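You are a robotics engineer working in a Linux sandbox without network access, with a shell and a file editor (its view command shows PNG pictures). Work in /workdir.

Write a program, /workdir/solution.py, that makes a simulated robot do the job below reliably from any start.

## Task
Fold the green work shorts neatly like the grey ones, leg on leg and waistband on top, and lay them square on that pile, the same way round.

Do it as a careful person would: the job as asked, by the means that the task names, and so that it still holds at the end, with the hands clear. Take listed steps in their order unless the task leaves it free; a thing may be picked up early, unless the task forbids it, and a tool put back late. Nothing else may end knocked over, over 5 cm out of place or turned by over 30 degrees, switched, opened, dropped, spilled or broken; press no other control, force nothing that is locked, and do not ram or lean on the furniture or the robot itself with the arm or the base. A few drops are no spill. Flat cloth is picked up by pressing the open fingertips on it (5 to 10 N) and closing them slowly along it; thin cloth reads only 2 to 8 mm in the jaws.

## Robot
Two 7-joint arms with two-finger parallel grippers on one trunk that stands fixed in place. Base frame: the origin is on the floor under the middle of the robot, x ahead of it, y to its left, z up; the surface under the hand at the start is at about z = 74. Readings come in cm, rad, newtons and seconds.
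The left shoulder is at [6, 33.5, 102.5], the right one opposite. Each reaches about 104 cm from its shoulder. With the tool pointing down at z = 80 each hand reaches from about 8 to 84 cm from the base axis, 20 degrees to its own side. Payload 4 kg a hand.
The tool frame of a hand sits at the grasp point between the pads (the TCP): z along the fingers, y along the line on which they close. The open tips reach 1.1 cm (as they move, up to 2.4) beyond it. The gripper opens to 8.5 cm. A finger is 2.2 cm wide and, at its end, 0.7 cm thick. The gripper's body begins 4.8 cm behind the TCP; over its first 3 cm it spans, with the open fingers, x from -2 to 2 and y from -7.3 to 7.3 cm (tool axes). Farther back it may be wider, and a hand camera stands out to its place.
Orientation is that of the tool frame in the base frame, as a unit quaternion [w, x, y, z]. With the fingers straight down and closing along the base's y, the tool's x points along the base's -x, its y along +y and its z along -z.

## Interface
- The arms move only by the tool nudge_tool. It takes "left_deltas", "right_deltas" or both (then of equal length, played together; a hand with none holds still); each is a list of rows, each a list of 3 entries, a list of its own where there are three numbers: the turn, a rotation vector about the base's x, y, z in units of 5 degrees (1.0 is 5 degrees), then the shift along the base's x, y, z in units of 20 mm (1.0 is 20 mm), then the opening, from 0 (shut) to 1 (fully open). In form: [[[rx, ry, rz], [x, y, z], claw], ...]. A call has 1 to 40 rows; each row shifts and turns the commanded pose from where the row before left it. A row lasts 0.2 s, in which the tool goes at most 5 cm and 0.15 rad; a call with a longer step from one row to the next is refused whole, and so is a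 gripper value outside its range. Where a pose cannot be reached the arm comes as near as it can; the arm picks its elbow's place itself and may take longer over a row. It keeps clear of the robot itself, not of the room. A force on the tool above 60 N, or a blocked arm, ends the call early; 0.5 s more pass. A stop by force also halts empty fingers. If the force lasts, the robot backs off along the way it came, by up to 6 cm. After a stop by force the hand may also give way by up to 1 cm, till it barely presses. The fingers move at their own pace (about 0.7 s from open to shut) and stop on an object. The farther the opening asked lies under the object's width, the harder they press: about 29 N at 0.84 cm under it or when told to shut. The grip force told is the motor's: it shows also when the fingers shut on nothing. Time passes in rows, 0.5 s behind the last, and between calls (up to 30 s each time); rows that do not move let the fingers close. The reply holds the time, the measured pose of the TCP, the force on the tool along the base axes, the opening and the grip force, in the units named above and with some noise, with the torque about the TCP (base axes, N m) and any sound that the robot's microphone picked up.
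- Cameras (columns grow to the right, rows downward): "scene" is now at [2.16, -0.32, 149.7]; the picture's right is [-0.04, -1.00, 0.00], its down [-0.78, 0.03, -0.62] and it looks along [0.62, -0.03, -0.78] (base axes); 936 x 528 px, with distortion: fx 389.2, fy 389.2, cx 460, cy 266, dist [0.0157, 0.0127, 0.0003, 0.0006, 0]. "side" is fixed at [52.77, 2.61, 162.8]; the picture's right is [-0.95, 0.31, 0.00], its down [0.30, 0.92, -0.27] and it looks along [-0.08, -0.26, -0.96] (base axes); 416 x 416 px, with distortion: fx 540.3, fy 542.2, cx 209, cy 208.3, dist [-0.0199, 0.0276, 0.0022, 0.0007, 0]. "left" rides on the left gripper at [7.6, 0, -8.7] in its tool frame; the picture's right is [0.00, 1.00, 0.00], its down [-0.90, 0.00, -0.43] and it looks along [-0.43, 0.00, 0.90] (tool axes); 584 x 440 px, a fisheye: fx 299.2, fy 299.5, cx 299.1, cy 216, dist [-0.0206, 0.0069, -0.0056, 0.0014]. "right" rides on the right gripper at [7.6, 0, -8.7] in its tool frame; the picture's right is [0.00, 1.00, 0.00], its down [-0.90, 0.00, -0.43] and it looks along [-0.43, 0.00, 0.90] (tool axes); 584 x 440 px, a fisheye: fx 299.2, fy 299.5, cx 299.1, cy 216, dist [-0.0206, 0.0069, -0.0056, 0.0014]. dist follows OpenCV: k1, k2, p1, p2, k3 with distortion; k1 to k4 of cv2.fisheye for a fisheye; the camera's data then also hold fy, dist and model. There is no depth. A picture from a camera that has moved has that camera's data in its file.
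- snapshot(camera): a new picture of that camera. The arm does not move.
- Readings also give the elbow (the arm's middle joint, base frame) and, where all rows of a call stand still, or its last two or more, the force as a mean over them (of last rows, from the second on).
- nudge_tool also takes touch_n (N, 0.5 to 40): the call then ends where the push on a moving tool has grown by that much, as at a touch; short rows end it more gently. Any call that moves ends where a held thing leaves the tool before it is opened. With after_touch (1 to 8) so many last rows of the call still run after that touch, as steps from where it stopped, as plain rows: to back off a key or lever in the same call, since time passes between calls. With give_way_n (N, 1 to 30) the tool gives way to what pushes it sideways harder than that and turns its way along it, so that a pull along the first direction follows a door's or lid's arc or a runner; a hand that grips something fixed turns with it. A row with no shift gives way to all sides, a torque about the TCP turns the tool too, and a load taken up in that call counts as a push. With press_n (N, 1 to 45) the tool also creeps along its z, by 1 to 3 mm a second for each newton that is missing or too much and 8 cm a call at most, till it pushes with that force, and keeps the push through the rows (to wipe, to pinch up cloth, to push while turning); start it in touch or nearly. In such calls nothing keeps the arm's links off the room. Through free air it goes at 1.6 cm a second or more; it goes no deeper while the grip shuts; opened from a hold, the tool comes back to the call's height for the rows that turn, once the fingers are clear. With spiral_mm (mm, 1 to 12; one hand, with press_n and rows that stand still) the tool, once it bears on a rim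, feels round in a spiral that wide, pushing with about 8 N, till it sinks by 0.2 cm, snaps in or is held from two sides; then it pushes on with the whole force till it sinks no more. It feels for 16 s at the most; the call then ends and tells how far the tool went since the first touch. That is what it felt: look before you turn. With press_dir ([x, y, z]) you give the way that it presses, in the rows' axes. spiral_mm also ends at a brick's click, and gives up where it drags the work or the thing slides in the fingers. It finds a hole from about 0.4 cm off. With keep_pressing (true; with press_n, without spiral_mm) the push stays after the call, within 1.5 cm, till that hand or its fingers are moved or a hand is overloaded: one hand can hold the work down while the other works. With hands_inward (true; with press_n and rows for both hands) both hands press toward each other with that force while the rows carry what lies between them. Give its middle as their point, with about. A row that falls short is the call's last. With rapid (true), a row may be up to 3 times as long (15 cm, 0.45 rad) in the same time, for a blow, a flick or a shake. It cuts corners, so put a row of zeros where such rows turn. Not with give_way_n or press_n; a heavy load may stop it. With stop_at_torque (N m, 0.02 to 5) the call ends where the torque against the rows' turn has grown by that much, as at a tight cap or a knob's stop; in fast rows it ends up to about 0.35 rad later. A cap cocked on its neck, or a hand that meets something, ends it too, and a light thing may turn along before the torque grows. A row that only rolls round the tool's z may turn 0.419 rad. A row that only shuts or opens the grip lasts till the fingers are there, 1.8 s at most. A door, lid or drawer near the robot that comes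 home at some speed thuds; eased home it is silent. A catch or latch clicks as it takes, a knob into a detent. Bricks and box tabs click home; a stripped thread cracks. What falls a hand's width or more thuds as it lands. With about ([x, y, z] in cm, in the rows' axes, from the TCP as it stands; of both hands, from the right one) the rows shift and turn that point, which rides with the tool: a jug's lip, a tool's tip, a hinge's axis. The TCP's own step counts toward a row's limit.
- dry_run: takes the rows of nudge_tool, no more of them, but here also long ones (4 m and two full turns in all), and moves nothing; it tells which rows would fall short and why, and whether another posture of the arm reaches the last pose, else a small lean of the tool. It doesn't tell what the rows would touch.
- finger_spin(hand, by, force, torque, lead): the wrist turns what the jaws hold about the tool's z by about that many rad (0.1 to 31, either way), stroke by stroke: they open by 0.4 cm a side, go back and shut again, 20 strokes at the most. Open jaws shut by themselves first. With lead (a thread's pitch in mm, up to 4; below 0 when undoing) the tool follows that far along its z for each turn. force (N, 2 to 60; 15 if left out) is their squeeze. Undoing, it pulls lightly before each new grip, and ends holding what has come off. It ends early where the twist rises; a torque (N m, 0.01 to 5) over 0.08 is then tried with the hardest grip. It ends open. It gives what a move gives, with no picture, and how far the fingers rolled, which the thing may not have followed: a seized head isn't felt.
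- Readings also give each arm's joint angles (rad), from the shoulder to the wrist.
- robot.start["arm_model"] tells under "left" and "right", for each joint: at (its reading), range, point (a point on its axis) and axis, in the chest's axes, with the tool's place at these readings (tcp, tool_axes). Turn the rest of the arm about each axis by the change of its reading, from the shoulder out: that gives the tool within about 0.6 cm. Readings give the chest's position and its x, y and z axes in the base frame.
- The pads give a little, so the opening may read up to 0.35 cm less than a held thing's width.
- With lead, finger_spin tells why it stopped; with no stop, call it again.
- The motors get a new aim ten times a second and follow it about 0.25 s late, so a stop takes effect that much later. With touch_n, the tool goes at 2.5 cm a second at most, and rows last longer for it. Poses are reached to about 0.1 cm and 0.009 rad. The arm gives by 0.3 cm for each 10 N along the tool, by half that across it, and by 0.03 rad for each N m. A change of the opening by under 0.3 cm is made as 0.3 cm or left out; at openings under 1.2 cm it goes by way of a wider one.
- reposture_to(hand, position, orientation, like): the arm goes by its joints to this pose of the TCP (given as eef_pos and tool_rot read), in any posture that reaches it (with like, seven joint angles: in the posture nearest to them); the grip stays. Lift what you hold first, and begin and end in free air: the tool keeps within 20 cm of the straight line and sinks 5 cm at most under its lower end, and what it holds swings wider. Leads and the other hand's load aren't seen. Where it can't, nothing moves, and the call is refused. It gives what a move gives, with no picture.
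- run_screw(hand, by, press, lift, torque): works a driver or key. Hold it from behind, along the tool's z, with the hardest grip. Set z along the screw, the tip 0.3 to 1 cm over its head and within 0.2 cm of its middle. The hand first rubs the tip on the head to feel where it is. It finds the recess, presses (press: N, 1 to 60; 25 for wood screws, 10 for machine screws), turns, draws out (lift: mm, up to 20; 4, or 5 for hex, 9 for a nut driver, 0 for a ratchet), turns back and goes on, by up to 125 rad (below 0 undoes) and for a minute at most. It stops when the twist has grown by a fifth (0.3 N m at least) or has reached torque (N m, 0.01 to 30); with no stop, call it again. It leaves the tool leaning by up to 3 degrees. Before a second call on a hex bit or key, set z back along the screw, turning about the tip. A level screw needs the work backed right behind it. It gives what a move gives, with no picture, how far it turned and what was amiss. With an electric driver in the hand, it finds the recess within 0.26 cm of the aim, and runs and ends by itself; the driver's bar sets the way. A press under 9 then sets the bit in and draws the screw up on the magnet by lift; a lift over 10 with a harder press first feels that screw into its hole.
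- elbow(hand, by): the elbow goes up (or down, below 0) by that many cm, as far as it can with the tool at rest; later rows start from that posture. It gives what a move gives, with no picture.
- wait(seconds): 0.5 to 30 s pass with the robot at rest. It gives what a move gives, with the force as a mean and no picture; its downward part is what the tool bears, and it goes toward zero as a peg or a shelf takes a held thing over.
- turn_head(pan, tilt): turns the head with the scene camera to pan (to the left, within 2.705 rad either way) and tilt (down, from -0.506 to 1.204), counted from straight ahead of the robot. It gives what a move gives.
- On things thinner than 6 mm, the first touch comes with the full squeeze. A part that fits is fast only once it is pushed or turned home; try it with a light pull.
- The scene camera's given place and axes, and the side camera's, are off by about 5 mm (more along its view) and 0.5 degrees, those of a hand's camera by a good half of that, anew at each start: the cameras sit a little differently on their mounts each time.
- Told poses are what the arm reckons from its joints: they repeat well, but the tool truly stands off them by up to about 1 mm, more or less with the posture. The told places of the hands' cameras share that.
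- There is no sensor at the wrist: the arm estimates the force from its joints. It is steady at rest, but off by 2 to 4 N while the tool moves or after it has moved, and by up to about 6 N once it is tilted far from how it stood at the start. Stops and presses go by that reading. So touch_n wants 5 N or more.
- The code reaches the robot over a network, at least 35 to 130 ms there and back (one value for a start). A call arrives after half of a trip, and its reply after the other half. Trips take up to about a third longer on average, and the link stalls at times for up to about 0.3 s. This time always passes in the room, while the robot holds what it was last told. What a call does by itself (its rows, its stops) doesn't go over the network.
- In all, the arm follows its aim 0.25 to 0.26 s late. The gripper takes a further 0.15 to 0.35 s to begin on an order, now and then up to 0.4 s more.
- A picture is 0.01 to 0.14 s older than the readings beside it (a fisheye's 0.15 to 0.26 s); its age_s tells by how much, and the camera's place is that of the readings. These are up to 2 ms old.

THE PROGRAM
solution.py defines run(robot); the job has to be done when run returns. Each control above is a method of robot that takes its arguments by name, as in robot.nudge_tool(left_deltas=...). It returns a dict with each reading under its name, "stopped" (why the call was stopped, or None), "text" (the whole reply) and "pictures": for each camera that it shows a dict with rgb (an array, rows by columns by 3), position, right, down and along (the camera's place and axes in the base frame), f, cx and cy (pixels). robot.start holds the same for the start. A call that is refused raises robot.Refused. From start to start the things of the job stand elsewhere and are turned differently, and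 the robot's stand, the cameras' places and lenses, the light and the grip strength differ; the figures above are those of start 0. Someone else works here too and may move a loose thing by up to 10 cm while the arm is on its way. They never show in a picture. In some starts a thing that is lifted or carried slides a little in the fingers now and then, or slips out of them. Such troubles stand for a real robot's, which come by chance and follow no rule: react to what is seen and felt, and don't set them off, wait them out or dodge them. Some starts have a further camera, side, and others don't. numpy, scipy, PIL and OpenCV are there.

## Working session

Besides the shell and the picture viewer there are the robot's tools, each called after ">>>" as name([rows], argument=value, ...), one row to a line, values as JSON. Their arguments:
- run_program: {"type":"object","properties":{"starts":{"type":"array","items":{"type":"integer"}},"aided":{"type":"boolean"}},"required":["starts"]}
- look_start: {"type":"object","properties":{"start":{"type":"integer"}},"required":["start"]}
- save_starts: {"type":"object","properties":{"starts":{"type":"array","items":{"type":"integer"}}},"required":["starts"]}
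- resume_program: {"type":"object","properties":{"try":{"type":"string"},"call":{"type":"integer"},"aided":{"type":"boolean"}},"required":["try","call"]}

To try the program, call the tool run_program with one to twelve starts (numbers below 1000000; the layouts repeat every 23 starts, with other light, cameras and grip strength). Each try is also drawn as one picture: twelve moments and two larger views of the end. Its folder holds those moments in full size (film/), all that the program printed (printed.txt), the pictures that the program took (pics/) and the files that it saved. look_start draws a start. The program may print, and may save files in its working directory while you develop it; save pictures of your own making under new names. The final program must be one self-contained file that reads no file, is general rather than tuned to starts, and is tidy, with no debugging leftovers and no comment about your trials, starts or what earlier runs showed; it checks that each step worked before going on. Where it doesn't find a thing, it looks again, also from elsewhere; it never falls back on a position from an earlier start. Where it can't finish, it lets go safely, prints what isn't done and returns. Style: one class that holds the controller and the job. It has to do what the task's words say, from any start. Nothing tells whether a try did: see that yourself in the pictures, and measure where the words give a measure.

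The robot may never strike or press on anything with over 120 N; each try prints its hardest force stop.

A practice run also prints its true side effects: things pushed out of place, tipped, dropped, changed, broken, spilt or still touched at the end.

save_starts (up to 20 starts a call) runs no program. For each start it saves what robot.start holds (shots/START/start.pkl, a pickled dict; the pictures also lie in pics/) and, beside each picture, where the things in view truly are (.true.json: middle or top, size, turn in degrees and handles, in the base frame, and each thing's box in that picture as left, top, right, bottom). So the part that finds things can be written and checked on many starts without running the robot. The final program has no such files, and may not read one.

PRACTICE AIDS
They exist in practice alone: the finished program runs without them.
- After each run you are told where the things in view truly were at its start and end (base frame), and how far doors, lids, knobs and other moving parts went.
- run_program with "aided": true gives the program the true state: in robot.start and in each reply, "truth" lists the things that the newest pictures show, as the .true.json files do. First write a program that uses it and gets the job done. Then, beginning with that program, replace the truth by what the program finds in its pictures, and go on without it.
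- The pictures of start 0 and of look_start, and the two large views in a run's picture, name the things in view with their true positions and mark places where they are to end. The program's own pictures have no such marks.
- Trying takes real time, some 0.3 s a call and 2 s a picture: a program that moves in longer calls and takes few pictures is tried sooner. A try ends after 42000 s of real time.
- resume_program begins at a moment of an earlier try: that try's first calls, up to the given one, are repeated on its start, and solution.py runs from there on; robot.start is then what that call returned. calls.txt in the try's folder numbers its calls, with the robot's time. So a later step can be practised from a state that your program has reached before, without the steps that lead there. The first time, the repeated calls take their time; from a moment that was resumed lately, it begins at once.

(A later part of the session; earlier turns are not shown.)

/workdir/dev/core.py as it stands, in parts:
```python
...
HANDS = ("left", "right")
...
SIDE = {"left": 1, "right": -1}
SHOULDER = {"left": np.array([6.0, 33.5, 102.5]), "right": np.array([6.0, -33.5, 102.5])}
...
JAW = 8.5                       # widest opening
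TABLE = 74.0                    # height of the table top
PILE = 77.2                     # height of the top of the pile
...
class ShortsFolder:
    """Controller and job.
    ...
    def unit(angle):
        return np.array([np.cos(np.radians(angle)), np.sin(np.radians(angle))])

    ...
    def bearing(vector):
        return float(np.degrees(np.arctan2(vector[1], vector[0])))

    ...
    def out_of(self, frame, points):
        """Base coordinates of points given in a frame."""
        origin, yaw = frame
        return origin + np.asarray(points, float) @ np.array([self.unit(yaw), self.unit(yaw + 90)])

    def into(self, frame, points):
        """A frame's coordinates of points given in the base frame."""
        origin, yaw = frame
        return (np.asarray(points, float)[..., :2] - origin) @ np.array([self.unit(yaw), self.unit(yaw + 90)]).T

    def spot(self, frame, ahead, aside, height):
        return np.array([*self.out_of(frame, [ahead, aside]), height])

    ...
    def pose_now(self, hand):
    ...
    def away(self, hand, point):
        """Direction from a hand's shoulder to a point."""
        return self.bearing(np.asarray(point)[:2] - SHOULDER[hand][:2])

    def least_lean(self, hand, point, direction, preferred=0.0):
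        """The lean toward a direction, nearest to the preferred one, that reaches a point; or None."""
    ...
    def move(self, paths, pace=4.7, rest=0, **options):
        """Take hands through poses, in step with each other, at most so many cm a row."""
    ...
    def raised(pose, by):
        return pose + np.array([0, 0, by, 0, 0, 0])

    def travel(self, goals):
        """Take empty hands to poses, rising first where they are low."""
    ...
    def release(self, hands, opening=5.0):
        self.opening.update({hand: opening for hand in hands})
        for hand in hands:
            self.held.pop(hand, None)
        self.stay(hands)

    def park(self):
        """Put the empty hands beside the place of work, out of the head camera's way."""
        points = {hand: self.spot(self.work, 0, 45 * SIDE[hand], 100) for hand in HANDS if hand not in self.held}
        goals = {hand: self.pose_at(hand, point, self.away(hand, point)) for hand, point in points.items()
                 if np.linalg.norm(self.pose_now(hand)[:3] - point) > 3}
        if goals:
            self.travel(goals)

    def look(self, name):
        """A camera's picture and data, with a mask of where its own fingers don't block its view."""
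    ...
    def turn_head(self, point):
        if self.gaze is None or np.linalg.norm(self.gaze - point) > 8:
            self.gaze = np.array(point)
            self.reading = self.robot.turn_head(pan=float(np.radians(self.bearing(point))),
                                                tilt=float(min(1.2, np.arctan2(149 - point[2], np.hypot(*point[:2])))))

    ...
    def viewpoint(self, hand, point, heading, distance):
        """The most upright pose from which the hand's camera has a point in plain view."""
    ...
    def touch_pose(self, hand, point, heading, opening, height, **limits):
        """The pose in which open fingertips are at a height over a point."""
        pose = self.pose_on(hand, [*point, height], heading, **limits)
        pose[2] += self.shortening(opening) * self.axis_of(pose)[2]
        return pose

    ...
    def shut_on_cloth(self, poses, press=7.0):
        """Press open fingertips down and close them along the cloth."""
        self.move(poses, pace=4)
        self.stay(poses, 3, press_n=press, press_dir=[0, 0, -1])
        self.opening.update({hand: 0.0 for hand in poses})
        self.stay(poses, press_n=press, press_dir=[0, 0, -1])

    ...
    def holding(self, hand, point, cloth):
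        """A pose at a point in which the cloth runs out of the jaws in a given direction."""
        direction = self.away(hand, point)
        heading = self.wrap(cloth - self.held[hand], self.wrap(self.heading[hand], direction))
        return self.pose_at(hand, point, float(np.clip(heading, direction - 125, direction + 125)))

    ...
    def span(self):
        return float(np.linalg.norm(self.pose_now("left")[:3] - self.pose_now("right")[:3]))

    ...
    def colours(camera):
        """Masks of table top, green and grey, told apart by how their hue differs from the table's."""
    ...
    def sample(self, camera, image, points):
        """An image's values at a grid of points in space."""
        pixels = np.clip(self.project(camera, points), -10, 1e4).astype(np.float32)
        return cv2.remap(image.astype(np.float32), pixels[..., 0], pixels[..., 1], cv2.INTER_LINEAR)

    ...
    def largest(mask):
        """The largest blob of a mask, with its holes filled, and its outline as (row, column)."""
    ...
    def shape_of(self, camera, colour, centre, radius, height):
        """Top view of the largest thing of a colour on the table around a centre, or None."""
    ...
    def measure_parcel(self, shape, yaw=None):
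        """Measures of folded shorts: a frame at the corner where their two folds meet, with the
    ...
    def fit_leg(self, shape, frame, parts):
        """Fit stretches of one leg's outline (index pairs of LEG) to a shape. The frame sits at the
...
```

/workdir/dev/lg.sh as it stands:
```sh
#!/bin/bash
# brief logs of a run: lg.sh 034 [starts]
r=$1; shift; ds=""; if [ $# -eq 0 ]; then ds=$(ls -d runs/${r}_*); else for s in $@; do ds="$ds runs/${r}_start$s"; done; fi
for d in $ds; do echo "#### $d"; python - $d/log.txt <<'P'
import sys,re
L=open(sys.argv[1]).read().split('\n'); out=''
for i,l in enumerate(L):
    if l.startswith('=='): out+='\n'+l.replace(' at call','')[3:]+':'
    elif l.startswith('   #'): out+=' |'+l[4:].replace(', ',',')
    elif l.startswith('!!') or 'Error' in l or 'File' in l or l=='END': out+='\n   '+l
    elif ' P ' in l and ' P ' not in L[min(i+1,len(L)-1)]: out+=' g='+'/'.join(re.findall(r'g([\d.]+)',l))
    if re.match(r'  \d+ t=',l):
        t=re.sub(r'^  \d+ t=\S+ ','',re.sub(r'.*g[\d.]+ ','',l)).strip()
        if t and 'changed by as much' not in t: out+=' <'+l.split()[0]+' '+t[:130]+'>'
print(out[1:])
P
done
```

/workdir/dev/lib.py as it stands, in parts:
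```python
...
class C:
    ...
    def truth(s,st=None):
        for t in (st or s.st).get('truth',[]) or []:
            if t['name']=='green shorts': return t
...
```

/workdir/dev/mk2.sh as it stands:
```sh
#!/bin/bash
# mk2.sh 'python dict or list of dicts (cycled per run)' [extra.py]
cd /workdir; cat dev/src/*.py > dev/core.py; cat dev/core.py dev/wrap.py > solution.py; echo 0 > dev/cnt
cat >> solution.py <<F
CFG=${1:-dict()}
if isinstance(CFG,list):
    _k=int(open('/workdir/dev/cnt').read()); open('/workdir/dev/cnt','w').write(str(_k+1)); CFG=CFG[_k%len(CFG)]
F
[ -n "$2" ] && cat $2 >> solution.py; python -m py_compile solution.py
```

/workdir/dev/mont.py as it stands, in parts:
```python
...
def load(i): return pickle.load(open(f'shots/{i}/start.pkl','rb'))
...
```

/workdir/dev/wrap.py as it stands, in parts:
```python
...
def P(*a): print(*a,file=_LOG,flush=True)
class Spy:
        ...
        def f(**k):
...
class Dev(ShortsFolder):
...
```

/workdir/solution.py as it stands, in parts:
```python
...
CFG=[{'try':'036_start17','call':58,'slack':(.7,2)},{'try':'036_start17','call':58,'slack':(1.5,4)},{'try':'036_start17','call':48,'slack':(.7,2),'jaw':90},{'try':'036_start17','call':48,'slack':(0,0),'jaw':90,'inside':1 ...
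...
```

>>> resume_program(try="036_start17", call=58, aided=true)

```text
start 17: the program ran to its end; ended at 139 s after 9 calls; force stops 0; side effects: none; picture: runs/039_start17/film.png
truly, at the start (base frame, cm): green shorts middle [52.0, -0.2, 77.3], its own corners (two of the hem, then the upper outer ends) [[47.1, -0.4, 74.1], [50.5, -11.7, 74.1], [61.5, -10.3, 74.4], [60.3, 4.8, 74.3]], the middle of its top edge [55.9, -7.1, 74.1], 19% lying open; notched end middle [55.9, 42.5, 82.5], turned -99.0 degrees; plain end middle [56.6, 47.2, 82.5], turned -99.0 degrees; sample box middle [74.2, 39.9, 82.6], turned -99.0 degrees; folded grey shorts middle [47.3, -47.3, 76.4], turned -98.0 degrees
truly, at the end (base frame, cm): green shorts middle [51.6, -3.4, 74.8], its own corners (two of the hem, then the upper outer ends) [[31.4, -19.2, 75.1], [29.9, -21.8, 75.2], [52.3, 19.1, 77.5], [51.5, 19.4, 74.9]], the middle of its top edge [68.6, 16.2, 75.5], 46% lying open; notched end middle [55.9, 42.5, 82.5], turned -99.0 degrees; plain end middle [56.6, 47.2, 82.5], turned -99.0 degrees; sample box middle [74.2, 39.9, 82.6], turned -99.0 degrees; folded grey shorts middle [47.3, -47.3, 76.4], turned -98.0 degrees; folded grey shorts middle [45.2, -48.5, 74.8], turned -101.0 degrees; plywood back middle [61.1, 64.8, 81.1], turned -99.0 degrees
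```

>>> resume_program(try="036_start17", call=48, aided=true)

```text
start 17: the program ran to its end; ended at 116 s after 7 calls; force stops 0; side effects: none; picture: runs/040_start17/film.png
truly, at the start (base frame, cm): green shorts middle [52.0, -0.2, 77.3], its own corners (two of the hem, then the upper outer ends) [[47.1, -0.4, 74.1], [50.5, -11.7, 74.1], [61.5, -10.3, 74.4], [60.3, 4.8, 74.3]], the middle of its top edge [55.9, -7.1, 74.1], 19% lying open; notched end middle [55.9, 42.5, 82.5], turned -99.0 degrees; plain end middle [56.6, 47.2, 82.5], turned -99.0 degrees; sample box middle [74.2, 39.9, 82.6], turned -99.0 degrees; folded grey shorts middle [47.3, -47.3, 76.4], turned -98.0 degrees
truly, at the end (base frame, cm): green shorts middle [46.0, -2.9, 73.1], its own corners (two of the hem, then the upper outer ends) [[25.6, -23.3, 61.5], [77.3, -24.0, 76.0], [60.6, 20.2, 75.0], [28.3, 16.8, 68.0]], the middle of its top edge [43.2, 18.0, 74.2], 71% lying open; notched end middle [55.9, 42.5, 82.5], turned -99.0 degrees; sample box middle [74.2, 39.9, 82.6], turned -99.0 degrees; plain end middle [56.6, 47.2, 82.5], turned -99.0 degrees; folded grey shorts middle [47.3, -47.3, 76.4], turned -98.0 degrees; folded grey shorts middle [45.2, -48.5, 74.8], turned -101.0 degrees
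```

>>> resume_program(try="036_start17", call=48, aided=true)

```text
start 17: the program ran to its end; ended at 115 s after 7 calls; force stops 0; side effects: none; picture: runs/041_start17/film.png
truly, at the start (base frame, cm): green shorts middle [52.0, -0.2, 77.3], its own corners (two of the hem, then the upper outer ends) [[47.1, -0.4, 74.1], [50.5, -11.7, 74.1], [61.5, -10.3, 74.4], [60.3, 4.8, 74.3]], the middle of its top edge [55.9, -7.1, 74.1], 19% lying open; notched end middle [55.9, 42.5, 82.5], turned -99.0 degrees; plain end middle [56.6, 47.2, 82.5], turned -99.0 degrees; sample box middle [74.2, 39.9, 82.6], turned -99.0 degrees; folded grey shorts middle [47.3, -47.3, 76.4], turned -98.0 degrees
truly, at the end (base frame, cm): green shorts middle [46.0, -2.9, 73.1], its own corners (two of the hem, then the upper outer ends) [[25.6, -23.3, 61.5], [77.3, -24.0, 76.0], [60.6, 20.2, 75.0], [28.3, 16.8, 68.0]], the middle of its top edge [43.2, 18.0, 74.2], 71% lying open; notched end middle [55.9, 42.5, 82.5], turned -99.0 degrees; sample box middle [74.2, 39.9, 82.6], turned -99.0 degrees; plain end middle [56.6, 47.2, 82.5], turned -99.0 degrees; folded grey shorts middle [47.3, -47.3, 76.4], turned -98.0 degrees; folded grey shorts middle [45.2, -48.5, 74.8], turned -101.0 degrees
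```

```bash
cd /workdir; cat dev/cnt; ls runs | tail -5; for r in 038 039 040 041; do dev/lg.sh $r; ls runs/${r}_start17/p*.pkl; done
```

```text
4037_start17
038_start17
039_start17
040_start17
041_start17
#### runs/038_start17
draw_flat 58 t=0:
fold_legs 60 t=125:
   END
runs/038_start17/p01_scene_fold_legs.pkl
runs/038_start17/p02_scene_fold_legs.pkl
runs/038_start17/p03_scene_fold_legs.pkl
#### runs/039_start17
draw_flat 58 t=0:
fold_legs 60 t=125:
   END
runs/039_start17/p01_scene_fold_legs.pkl
runs/039_start17/p02_scene_fold_legs.pkl
runs/039_start17/p03_scene_fold_legs.pkl
#### runs/040_start17
take_far_seam 48 t=0: | tips [60.7,19.4] [60.5,20.4] -125.9 [78.5,-25.6] [77.1,-23.6] 138.2
   !! FAIL the left hand cannot get at [60.0, 19.0, 75.0]
   END
runs/040_start17/p01_scene_take_far_seam.pkl
runs/040_start17/p02_left_take_far_seam.pkl
runs/040_start17/p03_right_take_far_seam.pkl
runs/040_start17/p04_scene_take_far_seam.pkl
#### runs/041_start17
take_far_seam 48 t=0: | tips [61.1,19.4] [60.5,20.4] -126.0 [78.5,-25.6] [77.1,-23.4] 141.2
   !! FAIL the left hand cannot get at [60.0, 20.0, 75.0]
   END
runs/041_start17/p01_scene_take_far_seam.pkl
runs/041_start17/p02_left_take_far_seam.pkl
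runs/041_start17/p03_right_take_far_seam.pkl
runs/041_start17/p04_scene_take_far_seam.pkl
```

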